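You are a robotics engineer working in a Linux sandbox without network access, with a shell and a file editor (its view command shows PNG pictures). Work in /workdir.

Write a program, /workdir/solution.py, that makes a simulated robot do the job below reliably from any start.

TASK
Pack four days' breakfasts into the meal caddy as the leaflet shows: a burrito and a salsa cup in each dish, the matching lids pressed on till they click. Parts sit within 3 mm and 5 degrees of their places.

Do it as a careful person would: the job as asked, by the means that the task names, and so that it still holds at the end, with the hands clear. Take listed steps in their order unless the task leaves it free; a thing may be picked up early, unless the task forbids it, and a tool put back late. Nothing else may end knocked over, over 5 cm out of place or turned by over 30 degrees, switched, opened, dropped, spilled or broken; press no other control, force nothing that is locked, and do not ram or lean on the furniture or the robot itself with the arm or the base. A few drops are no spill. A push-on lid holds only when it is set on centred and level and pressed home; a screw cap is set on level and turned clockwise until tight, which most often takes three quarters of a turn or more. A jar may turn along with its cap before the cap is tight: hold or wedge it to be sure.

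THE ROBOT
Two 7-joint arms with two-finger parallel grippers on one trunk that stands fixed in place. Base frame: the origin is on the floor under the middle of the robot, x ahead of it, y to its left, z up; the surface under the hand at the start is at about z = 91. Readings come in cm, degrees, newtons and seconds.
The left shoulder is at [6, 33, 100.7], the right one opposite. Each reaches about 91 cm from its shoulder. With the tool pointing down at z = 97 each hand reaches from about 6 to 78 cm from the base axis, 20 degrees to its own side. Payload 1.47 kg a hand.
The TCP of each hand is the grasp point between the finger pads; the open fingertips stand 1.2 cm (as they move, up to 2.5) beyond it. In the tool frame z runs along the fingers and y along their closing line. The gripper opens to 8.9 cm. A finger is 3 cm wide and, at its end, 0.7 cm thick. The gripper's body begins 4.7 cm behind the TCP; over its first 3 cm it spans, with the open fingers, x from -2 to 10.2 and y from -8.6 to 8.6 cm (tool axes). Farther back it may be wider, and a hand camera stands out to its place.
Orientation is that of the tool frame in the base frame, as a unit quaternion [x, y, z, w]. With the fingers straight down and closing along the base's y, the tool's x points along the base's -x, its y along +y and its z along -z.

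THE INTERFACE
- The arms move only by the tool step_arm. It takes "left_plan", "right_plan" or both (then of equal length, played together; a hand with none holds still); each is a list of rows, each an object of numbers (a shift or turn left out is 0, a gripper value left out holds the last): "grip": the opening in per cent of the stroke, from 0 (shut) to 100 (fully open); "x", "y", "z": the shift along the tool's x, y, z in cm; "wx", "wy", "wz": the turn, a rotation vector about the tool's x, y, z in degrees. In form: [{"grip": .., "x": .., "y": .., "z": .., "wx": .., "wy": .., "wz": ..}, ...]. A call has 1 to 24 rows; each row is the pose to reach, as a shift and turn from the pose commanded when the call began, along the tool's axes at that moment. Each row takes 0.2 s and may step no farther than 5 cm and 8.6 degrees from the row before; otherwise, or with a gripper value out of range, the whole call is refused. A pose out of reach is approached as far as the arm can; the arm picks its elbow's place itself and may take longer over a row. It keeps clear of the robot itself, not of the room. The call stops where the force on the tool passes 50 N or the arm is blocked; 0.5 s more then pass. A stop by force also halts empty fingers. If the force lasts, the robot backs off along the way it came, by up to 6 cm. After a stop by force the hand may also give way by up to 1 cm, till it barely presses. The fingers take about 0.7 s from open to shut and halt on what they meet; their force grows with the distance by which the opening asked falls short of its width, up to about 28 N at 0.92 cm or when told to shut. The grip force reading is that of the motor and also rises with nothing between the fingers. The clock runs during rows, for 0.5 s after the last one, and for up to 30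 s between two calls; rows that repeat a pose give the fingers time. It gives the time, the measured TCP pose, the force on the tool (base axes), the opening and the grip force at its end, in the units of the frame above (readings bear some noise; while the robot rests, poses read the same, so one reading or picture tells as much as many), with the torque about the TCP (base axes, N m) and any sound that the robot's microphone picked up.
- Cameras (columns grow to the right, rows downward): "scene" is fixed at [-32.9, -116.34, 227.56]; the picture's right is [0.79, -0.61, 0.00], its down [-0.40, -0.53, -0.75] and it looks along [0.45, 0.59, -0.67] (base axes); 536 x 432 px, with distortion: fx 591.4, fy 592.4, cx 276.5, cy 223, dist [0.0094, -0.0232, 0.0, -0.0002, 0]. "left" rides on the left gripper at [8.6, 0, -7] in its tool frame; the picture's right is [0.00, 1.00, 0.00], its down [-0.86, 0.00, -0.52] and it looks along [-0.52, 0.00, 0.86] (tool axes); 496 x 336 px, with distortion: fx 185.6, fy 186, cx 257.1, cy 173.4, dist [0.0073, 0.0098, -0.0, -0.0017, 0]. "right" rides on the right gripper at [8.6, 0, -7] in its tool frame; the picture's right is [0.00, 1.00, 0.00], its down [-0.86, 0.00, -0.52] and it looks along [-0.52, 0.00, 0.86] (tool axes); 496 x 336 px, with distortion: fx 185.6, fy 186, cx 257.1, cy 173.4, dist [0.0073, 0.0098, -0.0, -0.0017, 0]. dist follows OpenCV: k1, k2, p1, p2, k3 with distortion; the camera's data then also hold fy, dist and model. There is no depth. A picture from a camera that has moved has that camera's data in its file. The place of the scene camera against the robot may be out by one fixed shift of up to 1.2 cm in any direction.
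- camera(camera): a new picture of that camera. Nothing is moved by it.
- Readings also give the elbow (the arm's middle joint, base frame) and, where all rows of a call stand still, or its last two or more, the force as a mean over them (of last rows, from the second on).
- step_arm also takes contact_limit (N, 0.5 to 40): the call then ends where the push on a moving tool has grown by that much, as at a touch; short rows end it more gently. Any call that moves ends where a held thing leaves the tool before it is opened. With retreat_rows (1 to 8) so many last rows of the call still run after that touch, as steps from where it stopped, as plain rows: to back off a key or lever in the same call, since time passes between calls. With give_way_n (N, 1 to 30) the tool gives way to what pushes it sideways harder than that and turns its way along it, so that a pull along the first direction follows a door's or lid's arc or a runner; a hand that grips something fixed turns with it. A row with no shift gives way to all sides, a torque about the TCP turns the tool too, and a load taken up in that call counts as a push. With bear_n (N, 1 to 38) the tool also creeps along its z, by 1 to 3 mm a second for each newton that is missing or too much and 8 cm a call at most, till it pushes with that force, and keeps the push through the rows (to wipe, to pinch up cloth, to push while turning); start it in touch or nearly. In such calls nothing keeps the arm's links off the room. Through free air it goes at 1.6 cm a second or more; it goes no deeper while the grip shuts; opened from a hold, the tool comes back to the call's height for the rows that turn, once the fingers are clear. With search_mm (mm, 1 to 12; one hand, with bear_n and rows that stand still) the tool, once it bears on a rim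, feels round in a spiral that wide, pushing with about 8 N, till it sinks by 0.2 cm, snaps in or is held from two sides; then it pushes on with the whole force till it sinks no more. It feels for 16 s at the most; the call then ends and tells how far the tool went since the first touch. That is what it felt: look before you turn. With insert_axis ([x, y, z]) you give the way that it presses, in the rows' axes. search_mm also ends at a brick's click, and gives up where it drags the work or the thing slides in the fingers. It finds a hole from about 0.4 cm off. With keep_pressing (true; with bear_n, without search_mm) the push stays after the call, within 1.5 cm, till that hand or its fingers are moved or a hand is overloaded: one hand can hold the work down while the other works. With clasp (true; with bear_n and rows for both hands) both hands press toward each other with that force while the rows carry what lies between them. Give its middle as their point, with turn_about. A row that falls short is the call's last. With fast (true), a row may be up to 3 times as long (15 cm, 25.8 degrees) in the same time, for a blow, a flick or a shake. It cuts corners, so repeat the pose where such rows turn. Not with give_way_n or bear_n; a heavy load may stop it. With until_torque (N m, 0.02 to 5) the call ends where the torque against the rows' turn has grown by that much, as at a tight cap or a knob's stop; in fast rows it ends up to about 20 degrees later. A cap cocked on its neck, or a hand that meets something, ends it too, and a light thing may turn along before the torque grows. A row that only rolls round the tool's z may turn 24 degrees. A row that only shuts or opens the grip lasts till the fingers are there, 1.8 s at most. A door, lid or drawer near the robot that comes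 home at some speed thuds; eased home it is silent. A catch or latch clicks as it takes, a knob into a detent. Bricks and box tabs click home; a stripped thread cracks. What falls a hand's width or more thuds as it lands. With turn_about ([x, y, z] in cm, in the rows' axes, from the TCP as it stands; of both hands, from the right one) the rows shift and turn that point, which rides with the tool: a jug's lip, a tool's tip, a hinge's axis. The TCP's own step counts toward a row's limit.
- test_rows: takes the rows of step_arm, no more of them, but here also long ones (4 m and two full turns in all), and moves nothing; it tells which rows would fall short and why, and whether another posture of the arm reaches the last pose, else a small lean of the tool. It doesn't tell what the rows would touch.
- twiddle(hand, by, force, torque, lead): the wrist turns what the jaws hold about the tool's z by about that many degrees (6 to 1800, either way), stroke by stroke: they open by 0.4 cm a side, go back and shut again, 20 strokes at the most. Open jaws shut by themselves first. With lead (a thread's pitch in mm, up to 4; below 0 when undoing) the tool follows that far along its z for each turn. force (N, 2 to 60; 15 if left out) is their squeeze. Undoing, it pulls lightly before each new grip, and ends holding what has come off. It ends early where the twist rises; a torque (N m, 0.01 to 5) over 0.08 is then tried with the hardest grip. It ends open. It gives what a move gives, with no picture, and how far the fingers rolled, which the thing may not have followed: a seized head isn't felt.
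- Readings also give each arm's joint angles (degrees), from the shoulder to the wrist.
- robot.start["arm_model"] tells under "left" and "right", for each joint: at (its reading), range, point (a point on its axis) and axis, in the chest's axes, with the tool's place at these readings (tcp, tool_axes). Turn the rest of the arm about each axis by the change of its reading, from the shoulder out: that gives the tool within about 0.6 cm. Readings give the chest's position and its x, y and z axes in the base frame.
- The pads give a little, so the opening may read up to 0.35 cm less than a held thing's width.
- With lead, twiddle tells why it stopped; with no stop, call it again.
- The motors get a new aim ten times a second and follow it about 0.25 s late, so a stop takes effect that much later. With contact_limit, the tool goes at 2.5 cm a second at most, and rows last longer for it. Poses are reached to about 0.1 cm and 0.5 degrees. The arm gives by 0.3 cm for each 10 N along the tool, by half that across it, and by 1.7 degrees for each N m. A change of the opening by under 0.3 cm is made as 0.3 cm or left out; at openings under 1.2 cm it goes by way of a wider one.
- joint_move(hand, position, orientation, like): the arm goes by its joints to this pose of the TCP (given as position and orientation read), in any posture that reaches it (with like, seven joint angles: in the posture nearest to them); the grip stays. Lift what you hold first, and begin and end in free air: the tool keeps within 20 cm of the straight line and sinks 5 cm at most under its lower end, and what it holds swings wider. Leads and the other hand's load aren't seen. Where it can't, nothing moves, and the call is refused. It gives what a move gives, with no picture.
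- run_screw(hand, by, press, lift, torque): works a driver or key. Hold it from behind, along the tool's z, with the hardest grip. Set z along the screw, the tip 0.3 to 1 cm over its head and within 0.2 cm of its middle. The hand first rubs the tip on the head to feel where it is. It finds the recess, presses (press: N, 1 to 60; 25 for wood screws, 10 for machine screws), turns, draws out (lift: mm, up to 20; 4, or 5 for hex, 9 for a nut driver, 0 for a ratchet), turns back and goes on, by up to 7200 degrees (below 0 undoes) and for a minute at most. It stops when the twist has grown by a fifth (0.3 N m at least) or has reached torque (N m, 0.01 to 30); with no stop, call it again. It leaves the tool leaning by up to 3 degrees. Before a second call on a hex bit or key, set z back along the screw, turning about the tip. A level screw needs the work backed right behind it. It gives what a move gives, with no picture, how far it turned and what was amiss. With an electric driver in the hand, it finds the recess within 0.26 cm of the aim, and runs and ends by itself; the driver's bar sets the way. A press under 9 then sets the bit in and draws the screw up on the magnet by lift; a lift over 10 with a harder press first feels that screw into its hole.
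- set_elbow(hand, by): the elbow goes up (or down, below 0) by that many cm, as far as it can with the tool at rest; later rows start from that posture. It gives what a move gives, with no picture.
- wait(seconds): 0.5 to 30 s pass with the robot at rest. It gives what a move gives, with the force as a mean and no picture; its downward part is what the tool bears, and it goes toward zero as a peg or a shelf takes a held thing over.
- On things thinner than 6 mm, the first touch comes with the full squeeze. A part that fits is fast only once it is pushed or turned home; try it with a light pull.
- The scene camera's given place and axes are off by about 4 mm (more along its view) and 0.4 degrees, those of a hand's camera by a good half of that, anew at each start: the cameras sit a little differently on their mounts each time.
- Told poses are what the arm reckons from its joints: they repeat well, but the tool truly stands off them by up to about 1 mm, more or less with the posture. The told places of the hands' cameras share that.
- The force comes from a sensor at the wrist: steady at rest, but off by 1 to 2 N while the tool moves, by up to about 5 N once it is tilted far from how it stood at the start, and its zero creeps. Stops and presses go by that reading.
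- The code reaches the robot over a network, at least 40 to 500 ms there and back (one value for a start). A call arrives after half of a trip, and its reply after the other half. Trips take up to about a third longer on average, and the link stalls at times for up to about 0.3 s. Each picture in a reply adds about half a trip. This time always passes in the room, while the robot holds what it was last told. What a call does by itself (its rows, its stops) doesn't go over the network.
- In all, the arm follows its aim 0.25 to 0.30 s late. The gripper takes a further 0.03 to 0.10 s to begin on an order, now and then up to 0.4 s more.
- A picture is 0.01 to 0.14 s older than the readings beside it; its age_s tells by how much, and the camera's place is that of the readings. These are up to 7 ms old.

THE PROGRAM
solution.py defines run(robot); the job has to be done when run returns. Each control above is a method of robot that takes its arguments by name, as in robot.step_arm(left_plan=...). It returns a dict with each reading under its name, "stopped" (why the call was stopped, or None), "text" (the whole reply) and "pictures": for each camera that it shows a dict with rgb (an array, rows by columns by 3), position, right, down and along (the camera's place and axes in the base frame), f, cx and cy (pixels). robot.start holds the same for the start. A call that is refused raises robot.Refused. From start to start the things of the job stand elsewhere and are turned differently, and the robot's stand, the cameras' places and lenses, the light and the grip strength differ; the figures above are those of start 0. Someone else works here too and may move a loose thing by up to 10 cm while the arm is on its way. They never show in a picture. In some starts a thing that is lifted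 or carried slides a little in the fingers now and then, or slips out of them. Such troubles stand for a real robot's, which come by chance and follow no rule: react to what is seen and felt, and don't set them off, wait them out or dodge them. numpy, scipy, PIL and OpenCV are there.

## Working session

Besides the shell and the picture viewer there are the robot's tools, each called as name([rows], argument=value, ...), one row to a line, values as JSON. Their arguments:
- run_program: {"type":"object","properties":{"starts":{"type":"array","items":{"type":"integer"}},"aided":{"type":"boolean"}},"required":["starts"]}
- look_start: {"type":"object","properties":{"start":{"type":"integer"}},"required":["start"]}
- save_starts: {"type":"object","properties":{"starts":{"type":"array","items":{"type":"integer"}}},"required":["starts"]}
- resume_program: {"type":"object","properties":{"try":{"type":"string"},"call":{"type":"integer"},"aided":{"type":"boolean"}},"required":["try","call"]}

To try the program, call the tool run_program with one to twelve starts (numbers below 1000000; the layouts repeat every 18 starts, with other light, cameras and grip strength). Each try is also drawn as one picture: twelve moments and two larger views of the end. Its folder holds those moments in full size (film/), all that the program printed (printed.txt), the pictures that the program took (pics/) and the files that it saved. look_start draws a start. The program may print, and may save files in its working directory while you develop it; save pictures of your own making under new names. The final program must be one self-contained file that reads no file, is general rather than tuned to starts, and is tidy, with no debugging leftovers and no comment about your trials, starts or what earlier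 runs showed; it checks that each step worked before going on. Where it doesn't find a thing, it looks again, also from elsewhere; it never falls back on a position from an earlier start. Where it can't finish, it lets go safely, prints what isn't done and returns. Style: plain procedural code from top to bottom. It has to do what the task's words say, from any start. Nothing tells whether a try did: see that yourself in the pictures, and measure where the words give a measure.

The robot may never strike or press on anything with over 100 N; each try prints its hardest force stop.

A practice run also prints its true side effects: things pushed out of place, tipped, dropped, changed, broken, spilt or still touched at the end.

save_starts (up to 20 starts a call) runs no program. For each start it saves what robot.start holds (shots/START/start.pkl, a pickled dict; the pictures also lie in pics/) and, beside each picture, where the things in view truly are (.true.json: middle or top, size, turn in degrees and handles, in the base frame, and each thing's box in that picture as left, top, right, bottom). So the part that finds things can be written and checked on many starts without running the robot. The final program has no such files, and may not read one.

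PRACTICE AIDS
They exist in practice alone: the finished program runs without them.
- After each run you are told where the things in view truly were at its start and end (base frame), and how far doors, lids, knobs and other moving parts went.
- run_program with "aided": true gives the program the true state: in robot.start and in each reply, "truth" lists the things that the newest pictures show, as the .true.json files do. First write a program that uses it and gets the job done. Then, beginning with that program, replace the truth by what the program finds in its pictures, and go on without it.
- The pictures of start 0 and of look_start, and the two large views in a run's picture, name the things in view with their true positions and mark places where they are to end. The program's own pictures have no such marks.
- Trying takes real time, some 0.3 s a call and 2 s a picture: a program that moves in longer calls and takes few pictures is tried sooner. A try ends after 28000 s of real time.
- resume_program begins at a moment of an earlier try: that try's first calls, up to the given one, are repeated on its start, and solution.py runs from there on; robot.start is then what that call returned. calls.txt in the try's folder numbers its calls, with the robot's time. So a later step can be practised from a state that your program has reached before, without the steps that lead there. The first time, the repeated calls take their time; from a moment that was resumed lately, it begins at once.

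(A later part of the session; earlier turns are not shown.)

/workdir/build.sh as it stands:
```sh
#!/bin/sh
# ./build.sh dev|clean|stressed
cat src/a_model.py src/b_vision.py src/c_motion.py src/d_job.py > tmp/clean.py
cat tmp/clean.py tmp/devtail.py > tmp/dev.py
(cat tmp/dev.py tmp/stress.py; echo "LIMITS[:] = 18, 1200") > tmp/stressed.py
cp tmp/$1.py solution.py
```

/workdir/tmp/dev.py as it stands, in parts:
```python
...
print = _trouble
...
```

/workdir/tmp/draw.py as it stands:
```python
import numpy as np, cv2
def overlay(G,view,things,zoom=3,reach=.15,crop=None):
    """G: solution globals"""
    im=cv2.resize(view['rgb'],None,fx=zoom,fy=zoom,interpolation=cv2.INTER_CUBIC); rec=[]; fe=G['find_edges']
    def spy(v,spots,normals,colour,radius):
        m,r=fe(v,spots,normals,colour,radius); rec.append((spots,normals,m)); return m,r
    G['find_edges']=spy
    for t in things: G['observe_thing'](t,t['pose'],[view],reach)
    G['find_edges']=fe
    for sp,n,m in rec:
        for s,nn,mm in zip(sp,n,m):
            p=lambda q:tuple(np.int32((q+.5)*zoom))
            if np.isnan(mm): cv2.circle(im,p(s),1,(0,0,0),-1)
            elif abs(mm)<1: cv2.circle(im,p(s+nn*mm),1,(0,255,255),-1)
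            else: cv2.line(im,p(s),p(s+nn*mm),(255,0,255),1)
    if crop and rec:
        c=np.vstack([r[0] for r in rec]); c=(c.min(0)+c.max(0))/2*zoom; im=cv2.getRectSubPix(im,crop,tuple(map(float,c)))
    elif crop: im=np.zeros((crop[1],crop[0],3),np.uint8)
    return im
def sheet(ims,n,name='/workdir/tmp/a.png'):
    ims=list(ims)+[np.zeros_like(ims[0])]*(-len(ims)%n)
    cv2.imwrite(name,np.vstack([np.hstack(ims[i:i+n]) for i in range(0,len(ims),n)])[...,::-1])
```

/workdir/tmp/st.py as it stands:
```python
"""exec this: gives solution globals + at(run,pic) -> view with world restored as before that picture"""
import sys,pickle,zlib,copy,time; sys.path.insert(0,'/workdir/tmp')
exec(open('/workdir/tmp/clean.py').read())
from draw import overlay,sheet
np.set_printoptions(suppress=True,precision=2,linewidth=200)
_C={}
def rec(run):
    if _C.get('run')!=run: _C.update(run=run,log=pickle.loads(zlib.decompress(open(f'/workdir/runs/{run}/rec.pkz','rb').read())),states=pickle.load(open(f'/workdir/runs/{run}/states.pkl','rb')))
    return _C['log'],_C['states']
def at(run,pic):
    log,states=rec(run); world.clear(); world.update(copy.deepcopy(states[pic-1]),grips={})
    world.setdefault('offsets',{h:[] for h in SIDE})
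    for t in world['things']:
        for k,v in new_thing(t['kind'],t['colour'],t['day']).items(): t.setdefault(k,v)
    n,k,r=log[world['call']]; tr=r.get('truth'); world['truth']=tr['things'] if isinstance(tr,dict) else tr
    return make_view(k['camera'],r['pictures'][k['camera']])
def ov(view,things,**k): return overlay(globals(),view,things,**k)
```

```bash
cd /workdir && cat src/b_vision.py
```

```text
# ---------------------------------------------------------------- pictures

def camera_pose(picture):
    axes = np.c_[picture["right"], picture["down"], picture["along"]]
    return frame(picture["position"], Rotation.from_matrix(axes).as_rotvec(degrees=True))


def tool_read(hand):
    turn = Rotation.from_quat(world["reading"][hand + "_orientation"]).as_rotvec(degrees=True)
    return frame(world["reading"][hand + "_position"], turn)


def locate(view):
    """Gives a view the pose of the tool that took it, and keeps how far off that the tool was read."""
    view["tool"] = camera_pose(view) @ inv(world["told mount"][view["hand"]])
    error = offset(view["tool"], view["read"]).reshape(2, 3) @ view["tool"][:3, :3].T
    world["offsets"][view["hand"]].append(error.ravel())
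    return view


def make_view(hand, picture):
    """A picture freed of its colour cast, with the pose of the tool that took it."""
    rgb = picture["rgb"].astype(np.float32)
    top, low = rgb.max(2), rgb.min(2)
    grey = rgb[(top - low < 0.25 * top) & (low > 70) & (top < 250)]
    cast = np.median(grey / grey.mean(1, keepdims=True), 0) if len(grey) else np.float32(1)
    return locate({**picture, "hand": hand, "image": np.minimum(rgb / cast, 255 / cast.max()),
                   "gap": world["reading"][hand + "_finger_gap"], "read": tool_read(hand)})


def eye_of(view):
    return view["tool"] @ world["mount"][view["hand"]]


def pixels(view, points):
    """Where points in the camera's frame show; far outside for those that can't."""
    depth = np.maximum(points[:, 2], 1e-3)
    x, y = np.clip(points[:, 0] / depth, -3, 3), np.clip(points[:, 1] / depth, -3, 3)
    k1, k2, p1, p2, k3 = view["dist"]
    r2 = x * x + y * y
    gain = np.maximum(1 + r2 * (k1 + r2 * (k2 + r2 * k3)), 0.7)
    return np.c_[view["f"] * (x * gain + 2 * p1 * x * y + p2 * (r2 + 2 * x * x)) + view["cx"],
                 view["fy"] * (y * gain + p1 * (r2 + 2 * y * y) + 2 * p2 * x * y) + view["cy"]]


def in_frame(view, spots, border=3):
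    return ((spots > border) & (spots < np.array(view["rgb"].shape[1::-1]) - 1 - border)).all(-1)


def sample(image, spots):
    return cv2.remap(image, spots.astype(np.float32), None, cv2.INTER_LINEAR, borderMode=cv2.BORDER_REPLICATE)


def hidden(eye, points, screens):
    """Which points lie behind any of the screens (pairs of a pose and its boxes)."""
    result = np.zeros(len(points), bool)
    for pose, rows in screens:
        back = inv(pose)
        start = carried(back, eye[None, :3, 3])
        rays = (carried(back, points) - start + 1e-9)[:, None]
        middle, half = (rows[:, :3] - start) / rays, rows[:, 3:] / np.abs(rays)
        enter, leave = (middle - half).max(2), (middle + half).min(2)
        result |= ((enter < leave) & (enter < 1) & (leave > 0)).any(1)
    return result


def screens_for(thing, view):
    result = [(t["pose"], boxes(t["kind"], True)) for t in others(thing)]
    return result + [(view["tool"], hand_boxes(view["gap"]))]


def flat_patch(view, pose, xs, ys, z, screens=None):
    """The picture redrawn on a grid in a pose's level z, and which cells of it are in sight."""
    points, eye = carried(pose, grid(xs, ys, [z])), eye_of(view)
    spots = pixels(view, carried(inv(eye), points))
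    seen = in_frame(view, spots, 1)
    seen[seen] = ~hidden(eye, points[seen], screens or [(view["tool"], hand_boxes(view["gap"]))])
    return sample(view["image"], spots.reshape(len(xs), len(ys), 2)), seen.reshape(len(xs), len(ys))


def tint(rgb, colour):
    """How strongly pixels show a colour; a fall by 0.45 makes an edge."""
    top = rgb.max(-1) + 12
    a = (rgb[..., 0] - (rgb[..., 1] + rgb[..., 2]) / 2) / top
    b = (rgb[..., 1] - rgb[..., 2]) * 0.866 / top
    hue, depth = np.degrees(np.arctan2(b, a)), np.hypot(a, b)
    if colour == "white":
        return 9 * np.log(rgb.min(-1) + 12)
    if colour == "black":
        return -1.3 * np.log(np.clip(top, 50, 150)) - 2 * ramp(depth, 0.2, 0.6)
    if colour == "cream":
        warm = ramp(np.abs(wrapped(hue - 45)), 45, 28) * ramp(depth, 0.45, 0.3)
        return 1.4 * warm * ramp(0.34 * a + 0.94 * b, 0.015, 0.095)
    depth = np.maximum(depth * ramp(np.abs(wrapped(hue - HUES[colour.split()[-1]])), 36, 20) - 0.03, 0)
    return np.log1p(depth / 0.06) if colour in HUES else 8 * depth


# ---------------------------------------------------------------- fitting outlines

def outline_samples(view, to_camera, points):
    """Points every few pixels along a convex part's outline (camera frame), and their directions."""
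    points = carried(to_camera, points)
    if points[:, 2].min() < 1:
        return np.zeros((0, 3)), np.zeros((0, 3))
    flat = points[:, :2] / points[:, 2:]
    first = cv2.convexHull(flat.astype(np.float32), returnPoints=False)[:, 0]
    second = np.roll(first, -1)
    ends = np.r_[0, np.cumsum(norm(flat[second] - flat[first], axis=1) * view["f"])]
    way = np.arange(1, ends[-1], 3.0)
    side = np.searchsorted(ends, way, "right") - 1
    share = (way - ends[side]) / np.diff(ends)[side]
    a, b = points[first[side]], points[second[side]]
    share = share * a[:, 2] / (share * a[:, 2] + (1 - share) * b[:, 2])
    return a + share[:, None] * (b - a), b - a


def find_edges(view, spots, normals, colour, radius):
    """How many pixels outward of each spot the colour ends (nan: nowhere), and where it runs on."""
    steps = np.arange(-np.ceil(radius.max()) - 3, np.ceil(radius.max()) + 3.1, 0.5)
    lines = spots[:, None] + steps[:, None] * normals[:, None]
    along = (normals[:, ::-1] * (1, -1))[:, None]
    rgb = sum(sample(view["image"], lines + k * along) for k in (-1, 0, 1)) / 3
    level = uniform_filter1d(tint(rgb, colour), 3, axis=1)
    fall = np.maximum(level[:, 2:-10], level[:, 4:-8]) - np.minimum(level[:, 9:-3], level[:, 11:-1])
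    away = np.abs(steps[6:-6]) / radius[:, None]
    best = np.argmax(np.sqrt(np.maximum(fall, 0)) * (1 - 0.3 * away ** 2) * (away <= 1), 1)
    rows = np.arange(len(spots))
    found = fall[rows, best] > 0.45
    best = best + 6
    if colour not in ("black", "white"):
        rgb = rgb - rgb.mean(-1, keepdims=True)
    contrast = rgb[rows, best - 3] - rgb[rows, best + 4]
    slope = -gaussian_filter1d((rgb * contrast[:, None]).sum(-1), 1, axis=1, order=1)
    best = best + np.argmax(slope[rows[:, None], best[:, None] + np.arange(-4, 4)], 1) - 4
    before, peak, after = (slope[rows, best + k] for k in (-1, 0, 1))
    fine = np.clip((before - after) / np.minimum(2 * (before - 2 * peak + after), -1e-6), -1, 1)
    runs_on = (level[:, len(steps) // 2 - 2:len(steps) // 2 + 7].min(1) > 0.8) & (colour.split()[-1] in HUES)
    return np.where(found, steps[best] + fine / 2, np.nan), runs_on


def observe(parts, pose, view, screens, reach):
    """Compares outlines with a picture. Per visible sample: the miss in pixels, the pixels per cm,
    its say, whether the colour runs on, and how it moves with the thing and with the camera."""
    eye = eye_of(view)
    to_camera = inv(eye) @ pose
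    samples = [outline_samples(view, to_camera, part[0]) for part in parts]
    part = np.repeat(np.arange(len(parts)), [len(s[0]) for s in samples])
    points, ways = (np.vstack([s[k] for s in samples]) for k in (0, 1))
    seen = in_frame(view, pixels(view, points))
    seen[seen] = ~hidden(eye, carried(eye, points[seen]), screens)
    part, points, ways = part[seen], points[seen], ways[seen]
    spots = pixels(view, points)
    normals = (pixels(view, points + 1e-3 * ways) - spots)[:, ::-1] * (1, -1)
    normals /= norm(normals, axis=1, keepdims=True) + 1e-12
    push = np.c_[normals, -(normals * points[:, :2]).sum(1) / points[:, 2]] * view["f"] / points[:, 2:]
    scale = norm(push, axis=1)
    miss, runs_on = np.zeros(len(part)), np.zeros(len(part), bool)
    colours = np.array([p[1] for p in parts])[part]
    for colour in set(colours):
        rows = colours == colour
        length = {"white": min(reach, 0.3), "cream": max(reach, 0.3)}.get(colour, reach)
        radius = np.clip(scale[rows] * length, 2, 25)
        miss[rows], runs_on[rows] = find_edges(view, spots[rows], normals[rows], colour, radius)
    local = push @ to_camera[:3, :3]
    return {"miss": miss, "scale": scale, "say": np.array([p[2] for p in parts])[part], "runs on": runs_on,
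            "rough": scale * np.where(colours == "cream", 0.2, 0.05),
            "weight": np.where(colours == "white", 0.2 if reach < 0.45 else 0.0, 1.0),
            "by thing": np.c_[local, np.radians(np.cross(carried(inv(to_camera), points), local))],
            "by camera": -np.c_[push, np.radians(np.cross(points, push))]}


def observe_thing(thing, pose, views, reach):
    seen = []
    for view in views:
        screens = [s for s in screens_for(thing, view)[:-1] if apart(s[0], pose) < 30]
        screens.append((view["tool"], hand_boxes(view["gap"])))
        if thing["kind"] == "caddy":
            screens.append((pose, boxes("caddy", True)))
        if thing["kind"] == "cup":
            screens.append((pose, np.array([(0, 0, 3.15, 2.15, 2.15, 0.25)])))
        if thing["kind"] == "lid":
            screens.append((pose, np.array([(0, 0, 2.2, 2.62, 9.1, 1.05)])))
        parts = thing["faces"]
        if thing["kind"] == "cup" and pose[2, 2] < 0.7:
            from_behind = offset(pose, eye_of(view))[2] < 5
            parts = [(points, colour, 1) for points, colour, _ in parts[int(from_behind):]]
        seen.append(observe(parts, pose, view, screens, reach))
    return {key: np.concatenate([s[key] for s in seen]) for key in seen[0]}


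def robust_step(slopes, seen, reach, drift, slack):
    """The change that best removes the misses, outliers aside, held back by the slack allowed."""
    found = np.isfinite(seen["miss"])
    slopes, miss = slopes[found], seen["miss"][found]
    spread = np.maximum(np.maximum(reach * seen["scale"] / 2, seen["rough"]), 0.6)[found]
    stiff = 1 / np.square(slack)
    step = np.zeros(len(stiff))
    for _ in range(4):
        weights = 0.5 * seen["weight"][found] / (1 + ((miss - slopes @ step) / spread) ** 2)
        step = np.linalg.solve(slopes.T * weights @ slopes + np.diag(stiff),
                               slopes.T * weights @ miss - stiff * drift)
    return step


def share_of(seen, marked, counted=True):
    """The share of an outline's counted samples that are marked: least and most over all directions."""
    ways = seen["by thing"][:, :2]
    ways = ways / (norm(ways, axis=1, keepdims=True) + 1e-9) * np.sqrt(seen["say"] * counted)[:, None]
    return eigh(ways[marked].T @ ways[marked], ways.T @ ways + 2 * np.eye(2))[0]


def doubt(thing, view):
    """How much of a thing's outline is plainly missing from a picture, in the worst direction."""
    seen = observe_thing(thing, thing["pose"], [view], 0.45)
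    return share_of(seen, np.isnan(seen["miss"]) & ~seen["runs on"], seen["weight"] > 0)[1]


def fit(thing, pose, views, slack, reach):
    """Moves a pose till the thing's outlines lie on the pictures' edges; also gives the share that do."""
    prior = pose
    while True:
        seen = observe_thing(thing, pose, views, reach)
        step = robust_step(seen["by thing"], seen, reach, offset(prior, pose), slack)
        pose = pose @ frame(step[:3], step[3:])
        if reach < 0.2:
            miss = np.nan_to_num(seen["miss"] - seen["by thing"] @ step, nan=99)
            return pose, share_of(seen, np.abs(miss) < 0.9 + seen["rough"])[0]
        reach *= 0.6


def level_slack(shift, turn):
    return np.array([shift, shift, 1e-3, 1e-3, 1e-3, turn])


def free_slack(thing):
    return np.array([2, 2, 1, 10, 0.1 if thing["kind"] == "burrito" else 10, 10])


def match_readings(views):
    """Takes each told mount halfway between what is read before and after the hand has turned about."""
    for hand in SIDE:
        told = world["told mount"][hand]
        steps = [offset(told, inv(view["read"]) @ camera_pose(view)) for view in views if view["hand"] == hand]
        step = np.median(steps[1:], 0) / 2
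        world["told mount"][hand] = world["mount"][hand] = told @ frame(step[:3], step[3:])
        world["offsets"][hand] = []
    for view in views:
        locate(view)


def calibrate(views, reaches):
    """Finds how the cameras truly sit, from the fingers and from things seen in several pictures."""
    things = [t for t in others() if t["kind"] not in ("burrito", "tray")]
    slack = np.concatenate([[0.4] * 3 + [0.25] * 3] * 2 + [level_slack(1, 3)] * len(things))
    for reach in reaches:
        blocks, slopes = [], []
        for view in views:
            knuckles = np.array([(0, 0, fingertip(view["gap"]) - 4, 2, 9, 1.2)])
            seen = [observe(finger_faces(view["gap"]), view["tool"], view, [(view["tool"], knuckles)], reach)]
            seen += [observe_thing(t, t["pose"], [view], reach) for t in things]
            for index, block in enumerate(seen):
                slope = np.zeros((len(block["miss"]), len(things) + 2, 6))
                slope[:, list(SIDE).index(view["hand"])] = block["by camera"]
                if index:
                    slope[:, index + 1] = block["by thing"]
                slopes.append(slope.reshape(-1, len(slack)))
            blocks += seen
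        drift = np.zeros(len(slack))
        drift[:12] = np.concatenate([offset(world["told mount"][h], world["mount"][h]) for h in SIDE])
        seen = {key: np.concatenate([b[key] for b in blocks]) for key in blocks[0]}
        steps = robust_step(np.vstack(slopes), seen, reach, drift, slack).reshape(-1, 6)
        for hand, step in zip(SIDE, steps):
            world["mount"][hand] = world["mount"][hand] @ frame(step[:3], step[3:])
        for thing, step in zip(things, steps[2:]):
            thing["pose"] = thing["pose"] @ frame(step[:3], step[3:])


# ---------------------------------------------------------------- finding things

CELL = 0.35
MAP_X, MAP_Y = np.arange(15, 100, CELL), np.arange(-90, 90, CELL)


def colour_map(views, colour, z):
    """How much each spot at this height shows a colour, over all the views that see it."""
    total, count = 0.02, 0.1
    for view in views:
        kept = view.setdefault("maps", {})
        if z not in kept:
            rgb, seen = flat_patch(view, np.eye(4), MAP_X, MAP_Y, z)
            kept[z] = rgb[seen].astype(np.uint8), seen
        rgb, seen = kept[z]
        shown = np.zeros(seen.shape, np.float32)
        shown[seen] = ramp(tint(rgb.astype(np.float32), colour), 0.4, 1.3)
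        total, count = total + shown, count + seen
    return (total / count).astype(np.float32)


def proposals(thing, views, rise, number):
    """Upright poses at which the colours in the views look most like the thing."""
    groups = [(colour_map(views, colour, round(COUNTER + rise + z, 1)), points / CELL, weight)
              for colour, z, points, weight in probes(thing["kind"], thing["colour"])]
    yaws = {"cup": [0], "caddy": range(0, 360, 3)}.get(thing["kind"], range(0, 180, 5))
    found = [np.zeros((0, 4))]
    for shown, points, weight in groups[:None if thing["kind"] == "caddy" else 1:2]:
        seeds = np.argwhere(shown > 0.4)
        seeds = seeds[np.random.default_rng(0).permutation(len(seeds))[:2500]]
        for yaw in yaws if len(seeds) else ():
            turn = frame(turn=(0, 0, yaw))[:2, :2]
            middles = seeds - turn @ points[0]
            score = sum(w * sample(m, (middles[:, None] + p @ turn.T)[..., ::-1]).mean(1) for m, p, w in groups)
            found.append(np.c_[score, middles * CELL + (MAP_X[0], MAP_Y[0]), np.full(len(score), yaw)])
    found = np.vstack(found)
    for other in others(thing):
        if other["colour"] == thing["colour"]:
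            local = (found[:, 1:3] - other["pose"][:2, 3]) @ other["pose"][:2, :2]
            found[(np.abs(local) < SIZES[other["kind"]][:2]).all(1), 0] -= 0.5 + (other["kind"] == thing["kind"])
    poses, found = [], found[found[:, 0] > 0.15]
    while len(found) and len(poses) < number:
        _, x, y, yaw = found[np.argmax(found[:, 0])]
        poses.append(frame((x, y, COUNTER + rise), (0, 0, yaw)))
        found = found[norm(found[:, 1:3] - (x, y), axis=1) > 2.5]
    return poses


def divider_sense(dish, view):
    """Above 0 where the picture shows the dish's divider at the end that its pose says."""
    ys = np.arange(3, 4.61, 0.1)
    marks = []
    for end in (1, -1):
        rgb, seen = flat_patch(view, dish["pose"], np.linspace(-1.6, 1.6, 9), end * ys, 2.15,
                               screens_for(dish, view))
        if seen.all(1).sum() < 4:
            return 0.0
        profile = np.median(np.log(rgb[seen.all(1)].sum(-1) + 30), 0)
        marks.append(np.std(profile - np.polyval(np.polyfit(ys, profile, 1), ys)))
    return marks[0] - marks[1]


def print_sense(lid, view):
    """Above 0 where the day on a lid reads the way that its pose says."""
    rgb, seen = flat_patch(view, lid["pose"], np.linspace(-1.95, 1.95, 78), np.linspace(1.1, -1.1, 44), 3.41)
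    if not seen.all():
        return 0.0
    ink = np.ascontiguousarray(rgb.mean(-1).T) * (-1 if lid["colour"] == "yellow" else 1)
    word = cv2.putText(np.zeros((120, 300), np.uint8), DAYS[lid["day"]], (20, 95), cv2.FONT_HERSHEY_SIMPLEX, 3, 255, 11)
    x, y, w, h = cv2.boundingRect(word)
    likeness = np.zeros(2)
    for width, height in grid(range(58, 75, 4), (18, 21, 24)).astype(int):
        sized = np.pad(cv2.resize(word[y:y + h, x:x + w], (width, height), interpolation=cv2.INTER_AREA), 2)
        sized = cv2.GaussianBlur(sized.astype(np.float32), (0, 0), 1.5)
        both = [cv2.matchTemplate(ink, s.copy(), cv2.TM_CCOEFF_NORMED).max() for s in (sized, sized[::-1, ::-1])]
        likeness = np.maximum(likeness, both)
    return likeness[0] - likeness[1]


def orient(thing, views):
    """Turns the pose of a loose dish or lid end for end if the pictures speak for that."""
    sense = {"dish": divider_sense, "lid": print_sense}.get(thing["kind"])
    if sense and not thing["packed"]:
        thing["sense"] += sum(sense(thing, view) for view in views)
        if thing["sense"] < 0:
            thing["pose"], thing["sense"] = thing["pose"] @ frame(turn=(0, 0, 180)), -thing["sense"]


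def nearest_views(views, pose, number=3):
    return sorted(views, key=lambda view: apart(view["tool"], pose))[:number]


def is_taken(thing, pose):
    return any(t["kind"] == thing["kind"] and t["colour"] == thing["colour"] and apart(t["pose"], pose) < 2.5
               for t in others(thing))


def find(thing, views, least_share=0.55):
    """Looks for a thing that stands upright, at its last place or anywhere else in the views."""
    best, best_share = None, least_share
    last = [] if thing["pose"] is None else [thing["pose"]]
    for guess in last + proposals(thing, views, 0.4 * (thing["kind"] == "burrito"), 5):
        for view in nearest_views(views, guess):
            if best_share < 0.75:
                pose, share = fit(thing, levelled(thing, guess), [view], level_slack(2, 10), 1.1)
                if share > best_share and not is_taken(thing, pose):
                    best, best_share = pose, share
    return settle(thing, best, views)


def find_fallen(thing, views):
    """Looks for a thing that may lie aslant on others, or for a cup on its side."""
    best, best_share = None, 0.6
    guesses = [] if thing["pose"] is None else [shifted(levelled(thing, thing["pose"]), z=0.7)]
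    guesses += [pose for rise in (0.7, 2.1, 3.5) for pose in proposals(thing, views, rise, 2)]
    if thing["kind"] == "cup":
        guesses += [pose @ frame((0, 0, 3.2), (0, 0, yaw)) @ frame(turn=(78, 0, 0)) @ frame((0, 0, -1.6))
                    for rise in (-1.4, 0.7, 2.1) for pose in proposals(thing, views, rise, 1) for yaw in range(0, 360, 60)]
    for guess in guesses:
        near = nearest_views(views, guess)
        for _ in range(2):
            guess, share = fit(thing, guess, near, free_slack(thing), 1.3)
        if share > best_share and -0.5 < guess[2, 3] - COUNTER < 7 and not is_taken(thing, guess):
            best, best_share = guess, share
    if best is not None and best[2, 2] > 0.997 and abs(levelled(thing, best)[2, 3] - best[2, 3]) < 0.35:
        best = levelled(thing, best)
    return settle(thing, best, views)


def settle(thing, pose, views):
    """Notes where a thing was found, if anywhere; what is packed goes along with the caddy."""
    if pose is None or thing["packed"] and apart(pose, thing["pose"]) < 1:
        return False
    if thing["kind"] == "caddy":
        for part in (t for t in world["things"] if t["packed"]):
            part["pose"] = pose @ inv(thing["pose"]) @ part["pose"]
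    ahead = (1, 0, 0) if thing["pose"] is None else thing["pose"][:3, 1]
    if thing["kind"] == "burrito" and pose[:3, 1] @ ahead < 0:
        pose = pose @ frame(turn=(0, 0, 180))
    if thing["pose"] is None or norm(offset(thing["pose"], pose)[[0, 1, 5]] * (1, 1, 0.1)) > 1:
        thing["sense"] = 0.0
    thing.update(pose=pose, lost=False, packed=False)
    orient(thing, nearest_views(views, pose))
    return True


def follow(thing, view):
    """Brings a thing's pose up to date where a picture shows it well; False if it doesn't."""
    slack = level_slack(0.2, 1.5) if is_level(thing["pose"]) else free_slack(thing) / 10
    pose, share = fit(thing, thing["pose"], [view], slack, 0.4)
    close = apart(pose, view["tool"]) < SIZES[thing["kind"]][0] + 8
    if share > 0.5 and (close or apart(pose, thing["pose"]) > 0.3):
        thing["pose"] = pose
    return share > 0.5


def take_in(view, *leave_out):
    """Updates the things near the hand from a new picture, and finds those that were moved."""
    caddy = the("caddy")
    near = [t for t in others(*leave_out) if apart(t["pose"], view["tool"]) < max(SIZES[t["kind"]]) + 14]
    shown = [follow(t, view) for t in near]
    missed = [t for t, shows in zip(near, shown) if not shows and doubt(t, view) > 0.7]
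    steady = any(shows for t, shows in zip(near, shown) if t["packed"] or t is caddy)
    if not steady and any(t["packed"] or t is caddy for t in missed):
        caddy["lost"] = not find(caddy, [view])
    for thing in missed:
        if thing is not caddy and (steady or not thing["packed"]):
            thing["lost"] = not thing["packed"]
            find(thing, [view])


def fit_in_fingers(thing, view):
    """The pose in which a held thing shows, if it can only have slid and tipped between the pads.

    A lid may or may not give in the grip; of the poses that fit, the least moved one is taken."""
    start = view["tool"] @ world["in hand"] @ inv(world["bias"])
    top = frame((0, 0, SIZES[thing["kind"]][2]))
    loose = np.array([0.05, 1, 1, 10 if thing["kind"] == "dish" else 4, 0.1, 0.5])
    guesses = [(0.19, 0, 0, 0), (0.7, 0, 0, 0)] + list(grid([0.9], (0, -1.2, 1.2), (0, -0.8), (0, -9, 9, -20, 20)))
    unsqueezed, best, best_score = thing["faces"], None, 0.35
    for count, (reach, along, up, pitch) in enumerate(guesses):
        for squeeze in (0.97, 1) if thing["kind"] == "lid" else (1,):
            thing["faces"] = [(points * (squeeze, 1, 1), colour, say) for points, colour, say in unsqueezed]
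            pose, share = fit(thing, start @ frame((0, along, up), (pitch, 0, 0)), [view], loose, reach)
            moved = np.abs(offset(start @ top, pose @ top)[1:4]) @ (0.5, 0.1, 0.01)
            score = share - min(moved, 0.2) - 0.1 * (count > 1)
            if score > best_score and norm(offset(start, pose)[:3]) < 2.5:
                best, best_score = pose, score
        if count and best_score > 0.5:
            break
    thing["faces"] = unsqueezed
    return best


def follow_held(thing, view):
    """Takes into account how a thing has slid in the fingers since they shut on it."""
    pose = fit_in_fingers(thing, view)
    if pose is not None:
        middle = frame((0, 0, 1.8 if thing["kind"] == "burrito" else SIZES[thing["kind"]][2]))
        _, along, up, pitch, _, _ = offset(view["tool"] @ world["in hand"] @ middle, pose @ world["bias"] @ middle)
        pitch *= abs(pitch) > {"dish": 0.9, "lid": 2.6}.get(thing["kind"], 6)
        if pitch or np.hypot(along, up) > 0.2:
            world["in hand"] = world["in hand"] @ middle @ frame((0, along, up), (pitch, 0, 0)) @ inv(middle)
            thing["pose"] = view["tool"] @ world["in hand"]


def find_leaflet(views):
    """The foot of the leaning leaflet: the plane on which the print in two views falls together."""
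    ys, best = np.arange(-50, 50, 0.4), (0.0, None)
    for x in np.arange(58, 92, 0.5):
        prints = []
        for view in views:
            rgb, seen = flat_patch(view, frame((x, 0, COUNTER), (0, -60, 0)), np.arange(1, 12, 0.4), ys, 0)
            grey = np.log(rgb.mean(-1) + 20)
            prints.append((cv2.GaussianBlur(grey, (0, 0), 1) - cv2.GaussianBlur(grey, (0, 0), 3)) * seen)
        shared, power = (cv2.blur(p, (9, 9)) for p in (prints[0] * prints[1], prints[0] ** 2 + prints[1] ** 2))
        agree = np.clip(2 * shared / (power + 0.002), 0, 1) ** 2
        along = np.convolve(np.sqrt(agree[5:].mean(0)), np.ones(100), "same")
        if along.max() > best[0]:
            best = (along.max(), (x, ys[along > 0.98 * along.max()].mean()))
    return best[1]
```

```bash
cd /workdir && cat tmp/devtail.py && cat tmp/score.py && cat tmp/lg && cat tmp/stress.py && ls runs/016_start66
```

```text
# ---- development logging
import pickle, time, traceback, zlib
np.set_printoptions(suppress=True, precision=2, linewidth=200)
_run = run
_D = {}; LIMITS = [9, 1000]
def _P(*a): print('%6.1f' % world['reading']['time_s'], *a, file=_D['out'], flush=True)
def _pp(T): return 'None' if T is None else '(%.2f %.2f %.2f y%.1f t%.1f)' % (*T[:2, 3], T[2, 3] - 91, yaw_of(T), np.degrees(np.arccos(min(1, abs(T[2, 2])))))
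def _wrap(name, after, before=None):
    f = globals().get(name)
    if f is None: return
    def g(*a, **k):
        b = before(*a) if before else None; _D['fits'] = _D.get('fits', [])[-40:]; n = _D['n'] = _D.get('n', 0)
        r = f(*a, **k)
        try: after(r, b, ' '.join(_D['fits'][len(_D['fits']) - min(_D['n'] - n, 6):]), *a)
        except Exception as e: _P('logerr', name, repr(e))
        return r
    globals()[name] = g
def _fit(r, b, f, *a): _D['fits'].append('%.2f' % r[1]); _D['n'] += 1
def _tr(t):
    tr = _D.get('truth')
    if not tr or t['pose'] is None: return ''
    c = carried(t['pose'], np.array([[0, 0, SIZES[t['kind']][2] / 2]]))[0]
    x = [x for x in tr if x['name'].split()[-1] == t['kind'] and norm(x['centre'] - c) < 4]
    return 'est-true %s dyaw %.1f tilt %s' % (c - x[0]['centre'], 0 if t['kind'] == 'cup' else wrapped(2 * (yaw_of(t['pose']) - x[0]['yaw'] - 90)) / 2 if t['kind'] == 'burrito' else wrapped(yaw_of(t['pose']) - x[0]['yaw']), x[0]['tilt']) if x else ''
_wrap('fit', _fit)
_wrap('find', lambda r, b, f, t, *a: _P('find', name_of(t), r, _pp(t['pose']), f, 's%.2f' % t['sense'], _tr(t)))
_wrap('find_fallen', lambda r, b, f, t, *a: _P('FALLEN', name_of(t), r, _pp(t['pose']), f, _tr(t)))
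_wrap('follow', lambda r, b, f, t, v: (apart(b, t['pose']) > .25 or apart(b, v['tool']) < 4.2 and t['kind'] != 'caddy' or t['kind'] == 'caddy' and apart(b, t['pose']) > .1) and _P('  follow', name_of(t), offset(b, t['pose'])[[0, 1, 5]], f, _tr(t)), lambda t, v: t['pose'])
_wrap('doubt', lambda r, b, f, t, v: r > .5 and _P('  DOUBT', name_of(t), '%.2f' % r))
_wrap('fit_in_fingers', lambda r, b, f, t, v: _P('  fingers', None if r is None else offset(v['tool'] @ world['in hand'], r @ world['bias'])[[0, 1, 2, 3, 5]], f))
_wrap('follow_held', lambda r, b, f, t, v: _P('  held', 'SLID %s' % offset(b, world['in hand'])[1:4] if b is not world['in hand'] else '', _tr(t)), lambda *a: world['in hand'])
_wrap('put_down', lambda r, b, f, t, p: _P('  put', name_of(t), 'LOST' * bool(t['lost']), offset(place_of(t), t['pose'])[[0, 1, 2, 5]], f[-4:], _tr(t)))
_wrap('choose_plan', lambda r, b, f, t: _P('PLAN', name_of(t), 'try', t['tries'], r['hand'], 'cost %.1f' % r['cost'], 'take', _pp(t['pose'] @ r['grip']), 'put', _pp(goal_of(t, r) @ r['grip']), 'RELAY' * (r['spot'] is not None)))
_wrap('in_reach', lambda r, b, f, h, s: r or _P('  UNREACHABLE', _D['last']['text'][:260], world['reading'][h + '_joint angles']))
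_wrap('set_gap', lambda r, b, f, h, *g: _P('  gap %.2f -> %.2f' % (g[-1], r[0]), world['reading'][h + '_grip_force'], 'N'))
_wrap('lower', lambda r, b, f, t, p, tool: _P('  lower', np.round(r, 2), 'touch' if world['reading']['stopped'] else 'free', offset(tool, tool_now(p['hand']))))
_wrap('way_out', lambda r, b, f, t: r.any() and _P('WAYOUT', name_of(t), _pp(t['pose']), r))
_wrap('slide_free', lambda r, b, f, t: r and _P('SLIDE', name_of(t), t['rolled']))
_wrap('press', lambda r, b, f, t: _P('  press', r))
_wrap('survey', lambda r, b, f: _P('leaflet', np.array(world['leaflet']), *[offset(world['told mount'][h], world['mount'][h]) for h in SIDE]))
def _trouble(*a, **k):
    if not k: _P('TROUBLE', *a); _D['troubles'] = _D.get('troubles', 0) + 1
    __builtins__['print'](*a, **k) if isinstance(__builtins__, dict) else __builtins__.print(*a, **k)
print = _trouble
class _Abort(Exception): pass
class _Rec:
    def __init__(s, robot): s.r = robot; s.start = robot.start; s.Refused = robot.Refused; s.log = [robot.start]; s.n = 0
    def __getattr__(s, name):
        def g(**k):
            if _D.get('troubles', 0) > LIMITS[0] or world['reading']['time_s'] > LIMITS[1]: raise _Abort()
            try: r = getattr(s.r, name)(**k)
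            except s.Refused as e: s.log.append((name, k, str(e))); _P('REFUSED', name, str(e)[:200]); raise
            s.log.append((name, k, r)); _D['last'] = r
            if r.get('truth'): _D['truth'] = r['truth']['things'] if isinstance(r['truth'], dict) else r['truth']
            if name == 'camera': s.n += 1; _P('  pic', s.n, 'call', len(s.log) - 1)
            if r.get('heard'): _P('  HEARD', r['heard'])
            return r
        return g
def run(robot, out=None):
    _D['out'] = out or open('out.txt', 'w'); rec = _Rec(robot)
    try: _run(rec)
    except _Abort: print('DEV ABORT')
    finally:
        if out is None: open('rec.pkz', 'wb').write(zlib.compress(pickle.dumps(rec.log), 1))
"""score.py runs... : last truth vs places, and event counts"""
import sys,re
exec(open('/workdir/tmp/st.py').read())
for run in sys.argv[1:]:
    run=run.split('/')[-1]
    log=pickle.loads(zlib.decompress(open(f'/workdir/runs/{run}/rec.pkz','rb').read())); out=open(f'/workdir/runs/{run}/out.txt').read()
    tr=[r['truth'] for n,k,r in log[1:] if not isinstance(r,str) and r.get('truth')]
    s=''
    if tr:
        tr=tr[-1]; P=lambda x:frame(x['centre'],(0,0,x['yaw'])); c=[x for x in tr if 'caddy' in x['name']][0]; W={}
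        for day,col in enumerate(COLOURS):
            d=[x for x in tr if x['name']==col+' burrito dish']
            if not d: s+=' no-'+col; continue
            o=offset(P(c)@frame((SLOTS[day],1.0,0)),P(d[0])); W.setdefault('dish',[]).append((norm(o[:2]),abs(o[5])))
            for kind in IN_DISH:
                g=P(d[0])@frame(IN_DISH[kind]); x=[x for x in tr if x['name'].split()[-1]==kind and apart(P(x),g)<3]
                if not x: s+='' if (kind,col)==('lid','blue') else ' MISSING-%s-%s'%(col,kind); continue
                o=offset(g,P(x[0])); W.setdefault(kind,[]).append((norm(o[:2]),{'cup':x[0]['tilt'],'lid':abs(o[5]),'burrito':abs(abs(o[5])-90)}[kind]))
        s+=' '+' '.join('%s %s'%(k[:3],','.join('%.0f'%(10*a) for a,b in v)+'/%.0f'%max(b for a,b in v)) for k,v in W.items())
    low=[float(x) for x in re.findall(r'lower (-?[\d.]+)',out)]
    print(run,'t',out.split('\n')[-2].split()[0],s,'| plans',out.count('PLAN'),'relay',out.count('RELAY'),'caught',sum(x>.2 for x in low),'slid',out.count('SLID'),'lost',out.count('LOST'),'nopress',out.count('press False'),'unreach',out.count('UNREACH'))
    for l in out.split('\n'):
        if ('TROUBLE' in l and 'All four' not in l) or 'REFUSED' in l or 'HEARD' in l and 'snap' not in l: print('    ',l[:140])
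#!/bin/sh
# lg run t0 t1 [grep -v pattern]
awk -v a=$2 -v b=$3 '$1>=a && $1<=b' /workdir/runs/$1/out.txt | grep -v "logerr\|${4:-XXXX}" | sed -e 's/  */ /g' -e 's/est-true/e/' -e 's/-0\. /0 /g' -e 's/ 0\. / 0 /g' -e 's/\[ /[/g' -e 's/\([ \/[-]\)0\./\1./g' | cut -c1-170

# ---- stress test: the practice build opens its own fingers mid-carry to exercise the recovery code
DROP = {'dish': .3, 'burrito': .3, 'cup': .5, 'lid': .3}; REDO = .06
_travel = travel
def _rng():
    return _D.setdefault('rng', np.random.default_rng(int(world['robot'].start['pictures']['left']['rgb'].sum())))
def travel(hand, end, gap=None):
    t = world['held']
    if t and not t.get('tested'):
        t['tested'] = True
        if _rng().random() < DROP[t['kind']]:
            stops = route(hand, tool_now(hand), end, world['reading'][hand + '_finger_gap'], t, world['in hand'])
            poses = path_through(hand, [tool_now(hand)] + stops, 4.5)
            poses = poses[:max(2, int(np.ceil(len(poses) * _rng().uniform(.4, 1))))]
            while len(poses) > 24:
                note(hand, world['robot'].step_arm(**rows_for(hand, poses[:20]))); poses = poses[20:]
            rows = rows_for(hand, poses); rows[hand + '_plan'][-1]['grip'] = 100 * (GRIPS[t['kind']][0] + .5) / STROKE
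            note(hand, world['robot'].step_arm(**rows)); _P('TESTDROP', name_of(t), _pp(t['pose']))
            t['lost'], t['rolled'], world['held'] = True, t['kind'] == 'burrito', None
            raise RuntimeError('test drop')
    _travel(hand, end, gap)
_put = put_down
def put_down(thing, plan):
    if plan['spot'] is None and not thing.get('redone') and thing['kind'] in ('burrito', 'cup'):
        thing['redone'] = True
        if _rng().random() < 2 * REDO:
            plan = {**plan, 'spin': frame((0, -.4, 0) if thing['kind'] == 'burrito' else (.33, 0, 0)) @ plan['spin']}; _P('TESTOFF', name_of(thing))
    _put(thing, plan)
calls.txt
film
film.png
out.txt
pics
printed.txt
rec.pkz
solution.py
```

```bash
cd /workdir && grep -n "TROUBLE\|TESTDROP\|TESTOFF\|PLAN\|SLIDE\|WAYOUT\|FALLEN.*True\|press\|lower" runs/016_start66/out.txt | sed -e 's/  */ /g' | cut -c1-110 | sed -e 's/take.*//' -e 's/\[.*//' | cut -d: -f2- | paste - - - | cut -c1-200
```

```text
 30.5 PLAN MON dish try 1 left cost 0.1 	 49.8 lower -0.02 touch 	 55.2 PLAN TUE dish try 1 left cost 0.2 
 73.4 lower 0.01 touch 	 78.8 PLAN THU dish try 1 left cost 0.3 	 99.2 lower 0.01 touch 
 110.2 PLAN WED dish try 1 left cost 2.1 	 132.9 lower 0.11 touch 	 140.9 PLAN TUE burrito try 1 left cost 0.2 
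 152.8 TESTDROP TUE burrito (49.80 14.24 6.36 y-92.2 t0.4)	 152.8 TROUBLE TUE burrito: test drop	 163.8 PLAN TUE burrito try 3 left cost 37.0 
 186.3 lower -0.08 touch 	 201.5 SLIDE TUE burrito False	 203.6 PLAN TUE burrito try 6 left cost 3.0 
 222.0 lower 0.04 free 	 226.9 PLAN THU burrito try 1 left cost 0.4 	 238.5 TESTOFF THU burrito
 249.2 lower 0.0 free 	 262.3 PLAN THU burrito try 2 right cost 23.8 	 282.9 lower 0.09 free 
 292.7 PLAN MON burrito try 1 left cost 0.3 	 311.3 lower -0.0 free 	 316.7 PLAN WED burrito try 1 left cost 0.4 
 331.1 TESTDROP WED burrito (49.35 14.79 6.66 y-92.0 t0.4)	 331.1 TROUBLE WED burrito: test drop	 343.9 FALLEN WED burrito True (48.52 18.69 3.33 y-92.6 t1.1) 0.30 0.31 0.61 0.61 0.68 0.74 est-true 
 343.9 WAYOUT WED burrito (48.52 18.69 3.33 y-92.6 t1.1) 	 356.3 SLIDE WED burrito True	 368.8 SLIDE WED burrito False
 370.4 PLAN WED burrito try 7 left cost 0.8 	 390.9 lower -0.02 free 	 404.1 PLAN THU cup try 1 right cost 0.1 
 424.5 lower -0.01 touch 	 429.5 PLAN TUE cup try 1 right cost 0.5 	 444.5 TESTDROP TUE cup (51.64 0.18 6.29 y-67.5 t0.2)
 444.5 TROUBLE TUE cup: test drop	 469.9 FALLEN TUE cup True (51.37 0.29 3.90 y-177.0 t80.5) 0.35 0.41 0.19 0.19 0.26 0.24 est-true 	 469.9 WAYOUT TUE cup (51.37 0.29 3.90 y-177.0 t80.5) 
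 487.0 SLIDE TUE cup False	 508.6 FALLEN TUE cup True (57.31 3.11 5.17 y82.1 t87.2) 0.38 0.52 0.38 0.47 0.27 0.42 est-true 	 508.6 WAYOUT TUE cup (57.31 3.11 5.17 y82.1 t87.2) 
 527.2 SLIDE TUE cup False	 531.6 FALLEN TUE cup True (68.66 2.56 1.37 y-74.1 t79.4) 0.25 0.33 0.91 0.89 0.93 0.93 est-true 	 531.6 WAYOUT TUE cup (68.66 2.56 1.37 y-74.1 t79.4) 
 547.2 SLIDE TUE cup False	 551.2 FALLEN TUE cup True (71.82 9.54 1.54 y-91.9 t79.8) 0.28 0.31 0.53 0.42 0.52 0.58 est-true 	 551.2 PLAN TUE cup try 9 left cost 23.0 
 580.3 lower 0.12 touch 	 592.3 PLAN MON cup try 1 right cost 1.4 	 612.9 lower -0.02 touch 
 618.8 PLAN WED cup try 1 right cost 1.4 	 630.6 TESTDROP WED cup (52.44 -3.81 6.59 y-61.6 t0.2)	 630.6 TROUBLE WED cup: test drop
 641.0 PLAN WED cup try 3 right cost 0.0 	 651.5 TROUBLE WED cup: it slipped out of the fingers	 665.8 PLAN WED cup try 5 right cost 0.3 
 686.6 lower -0.01 touch 	 694.5 PLAN THU lid try 1 right cost 0.2 	 717.4 lower 0.01 touch 
 729.3 press True	 729.3 PLAN WED lid try 1 right cost 0.3 	 748.8 lower 0.01 touch 
 761.1 press True	 761.1 PLAN TUE lid try 1 right cost 0.4 	 777.4 TESTDROP TUE lid (52.98 2.42 7.76 y-93.0 t0.0)
 777.4 TROUBLE TUE lid: test drop	 829.8 TROUBLE TUE lid: the TUE lid can't be found	 872.2 TROUBLE TUE lid: the TUE lid can't be found
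 915.9 TROUBLE TUE lid: the TUE lid can't be found	 960.0 TROUBLE TUE lid: the TUE lid can't be found	 965.0 PLAN MON lid try 1 right cost 1.7 
 991.6 lower 0.07 touch 	1004.6 press True	1011.5 TROUBLE Not done: TUE lid
```

```bash
cd /workdir && cat > tmp/t66.py <<'E'
import pickle,zlib,sys,numpy as np
run=sys.argv[1]; names=sys.argv[2:]
log=pickle.loads(zlib.decompress(open(f'/workdir/runs/{run}/rec.pkz','rb').read()))
last={};t=0
for i,(n,k,r) in enumerate(log[1:],1):
    if isinstance(r,str): continue
    t=r.get('time_s',t)
    for x in r.get('truth') or []:
        if any(s in x['name'] for s in names):
            v=(*x['centre'],x['yaw'],x['tilt'])
            if x['name'] not in last or np.abs(np.subtract(v,last[x['name']]))[:3].max()>0.09 or v[4]!=last[x['name']][4]:
                print(i,t,x['name'],v); last[x['name']]=v
E
python3 tmp/t66.py 016_start66 "yellow burrito dish" "green burrito dish" caddy | grep -v lid | tail -40
```

```text
1 3.0 meal caddy (51.1, 2.2, 93.2, -93.0, 0)
1 3.0 yellow burrito dish (63.0, 28.5, 92.1, -90.0, 0)
1 3.0 green burrito dish (63.6, 63.1, 92.1, 176.0, 0)
37 63.9 yellow burrito dish (62.9, 28.4, 97.0, -90.0, 1)
38 66.5 yellow burrito dish (52.4, 6.4, 98.3, -93.0, 0)
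40 69.5 yellow burrito dish (52.3, 6.4, 94.6, -93.0, 0)
41 73.4 yellow burrito dish (52.3, 6.4, 93.3, -93.0, 0)
70 120.9 green burrito dish (63.5, 63.1, 92.1, 176.0, 0)
72 122.5 green burrito dish (63.5, 63.0, 96.9, 176.0, 0)
73 126.5 green burrito dish (52.1, -2.2, 97.8, -93.0, 1)
74 126.5 green burrito dish (52.0, -2.2, 97.8, -93.0, 1)
75 129.3 green burrito dish (51.8, -2.1, 94.4, -93.0, 1)
76 132.9 green burrito dish (51.9, -2.2, 93.3, -93.0, 0)
270 444.5 yellow burrito dish (52.3, 6.5, 93.3, -93.0, 0)
286 481.0 green burrito dish (51.9, -2.3, 93.3, -93.0, 0)
361 630.6 green burrito dish (51.8, -2.3, 93.3, -93.0, 0)
374 651.5 green burrito dish (51.8, -2.2, 93.3, -93.0, 0)
433 748.8 green burrito dish (51.8, -2.3, 93.3, -93.0, 0)
440 760.1 green burrito dish (51.9, -2.2, 93.3, -93.0, 0)
451 777.4 green burrito dish (51.9, -2.3, 93.3, -93.0, 0)
547 973.7 yellow burrito dish (52.3, 6.6, 93.6, -93.0, 7)
547 973.7 green burrito dish (51.9, -2.3, 93.3, -93.0, 1)
553 984.8 yellow burrito dish (52.3, 6.6, 93.6, -93.0, 6)
553 984.8 green burrito dish (51.9, -2.3, 93.4, -93.0, 2)
```

```bash
cd /workdir && tmp/lg 016_start66 955 1012 "pic\|follow\|gap" | head -30; sed -n '538,556p' runs/016_start66/calls.txt | cut -c1-160; cat tmp/st.py; python3 tmp/t66.py 016_start66 "yellow" | grep lid | tail
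```

```text
 956.0 find TUE lid False (52.98 2.42 7.76 y-93.0 t0.0) .00 .10 .12 .11 .08 s1.95 
 956.0 FALLEN TUE lid False (52.98 2.42 7.76 y-93.0 t0.0) .07 .10 .05 .03 .23 .23 
 960.0 find TUE lid False (52.98 2.42 7.76 y-93.0 t0.0) .00 .03 .12 .08 .08 .00 s1.95 
 960.0 FALLEN TUE lid False (52.98 2.42 7.76 y-93.0 t0.0) .09 .25 .05 .02 .16 .26 
 960.0 TROUBLE TUE lid: the TUE lid can't be found
 965.0 PLAN MON lid try 1 right cost 1.7 take (62.04 -31.94 3.84 y178.1 t18.0) put (52.25 15.01 6.72 y177.5 t18.0) 
 970.0 DOUBT WED dish .96
 970.0 find WED dish False (51.81 -2.24 1.20 y-92.6 t0.0) .00 .00 .00 .00 .00 .00 s0.57 e [-.09 .06 0 ] dyaw .4 tilt 0
 970.0 HEARD pop
 979.6 fingers [0 -.02 -.07 .33 -.05] .96 .96 .96 .96
 984.8 fingers [0 -.01 .02 -.6 .08] .96 .96 .96 .96
 984.8 held e [-.1 .01 -.01] dyaw -.2 tilt 1
 984.8 DOUBT WED dish .95
 984.8 find WED dish False (51.81 -2.24 1.20 y-92.6 t0.0) .12 .00 .00 s0.57 e [-.09 .06 -.1 ] dyaw .4 tilt 2
 991.6 lower .07 touch [.03 -.03 -.06 .03 -.02 -.25]
 997.0 DOUBT WED dish .94
 997.0 find WED dish False (51.81 -2.24 1.20 y-92.6 t0.0) .00 .00 .00 s0.57 e [-.09 .06 -.1 ] dyaw .4 tilt 2
 997.0 put MON lid [-.03 -.01 0 .11] .95 e [-.08 .01 -.02] dyaw -.3 tilt 0
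 999.3 HEARD snap
1004.6 press True
1006.5 DOUBT WED dish .93
1006.5 find WED dish False (51.81 -2.24 1.20 y-92.6 t0.0) .11 .00 .00 .00 .00 .00 s0.57 e [-.09 .06 -.1 ] dyaw .4 tilt 2
1011.5 TROUBLE Not done: TUE lid
538 956.0 s step_arm
539 956.3 s camera
540 960.0 s step_arm
541 960.3 s camera
542 963.2 s step_arm
543 965.0 s joint_move
544 965.3 s test_rows
545 970.0 s step_arm
546 970.2 s camera
547 973.7 s step_arm
548 973.9 s camera
549 977.9 s step_arm
550 979.6 s step_arm
551 979.8 s camera
552 981.2 s step_arm
553 984.8 s step_arm
554 985.2 s camera
555 988.0 s step_arm
556 991.6 s step_arm
"""exec this: gives solution globals + at(run,pic) -> view with world restored as before that picture"""
import sys,pickle,zlib,copy,time; sys.path.insert(0,'/workdir/tmp')
exec(open('/workdir/tmp/clean.py').read())
from draw import overlay,sheet
np.set_printoptions(suppress=True,precision=2,linewidth=200)
_C={}
def rec(run):
    if _C.get('run')!=run: _C.update(run=run,log=pickle.loads(zlib.decompress(open(f'/workdir/runs/{run}/rec.pkz','rb').read())),states=pickle.load(open(f'/workdir/runs/{run}/states.pkl','rb')))
    return _C['log'],_C['states']
def at(run,pic):
    log,states=rec(run); world.clear(); world.update(copy.deepcopy(states[pic-1]),grips={})
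    world.setdefault('offsets',{h:[] for h in SIDE})
    for t in world['things']:
        for k,v in new_thing(t['kind'],t['colour'],t['day']).items(): t.setdefault(k,v)
    n,k,r=log[world['call']]; tr=r.get('truth'); world['truth']=tr['things'] if isinstance(tr,dict) else tr
    return make_view(k['camera'],r['pictures'][k['camera']])
def ov(view,things,**k): return overlay(globals(),view,things,**k)
1 3.0 yellow dome lid (60.2, -52.2, 92.7, -96.0, 0)
448 771.7 yellow dome lid (60.2, -52.4, 92.7, -97.0, 0)
450 773.3 yellow dome lid (60.2, -52.3, 97.5, -96.0, 0)
451 777.4 yellow dome lid (54.6, 1.8, 96.8, -93.0, 80)
547 973.7 yellow dome lid (54.7, 1.8, 96.7, -68.0, 83)
553 984.8 yellow dome lid (54.7, 1.9, 96.7, -52.0, 86)
563 1003.4 yellow dome lid (54.7, 1.9, 96.7, -55.0, 85)
```

```bash
cd /workdir && ./build.sh dev && tail -3 solution.py
```

```text
    except _Abort: print('DEV ABORT')
    finally:
        if out is None: open('rec.pkz', 'wb').write(zlib.compress(pickle.dumps(rec.log), 1))
```

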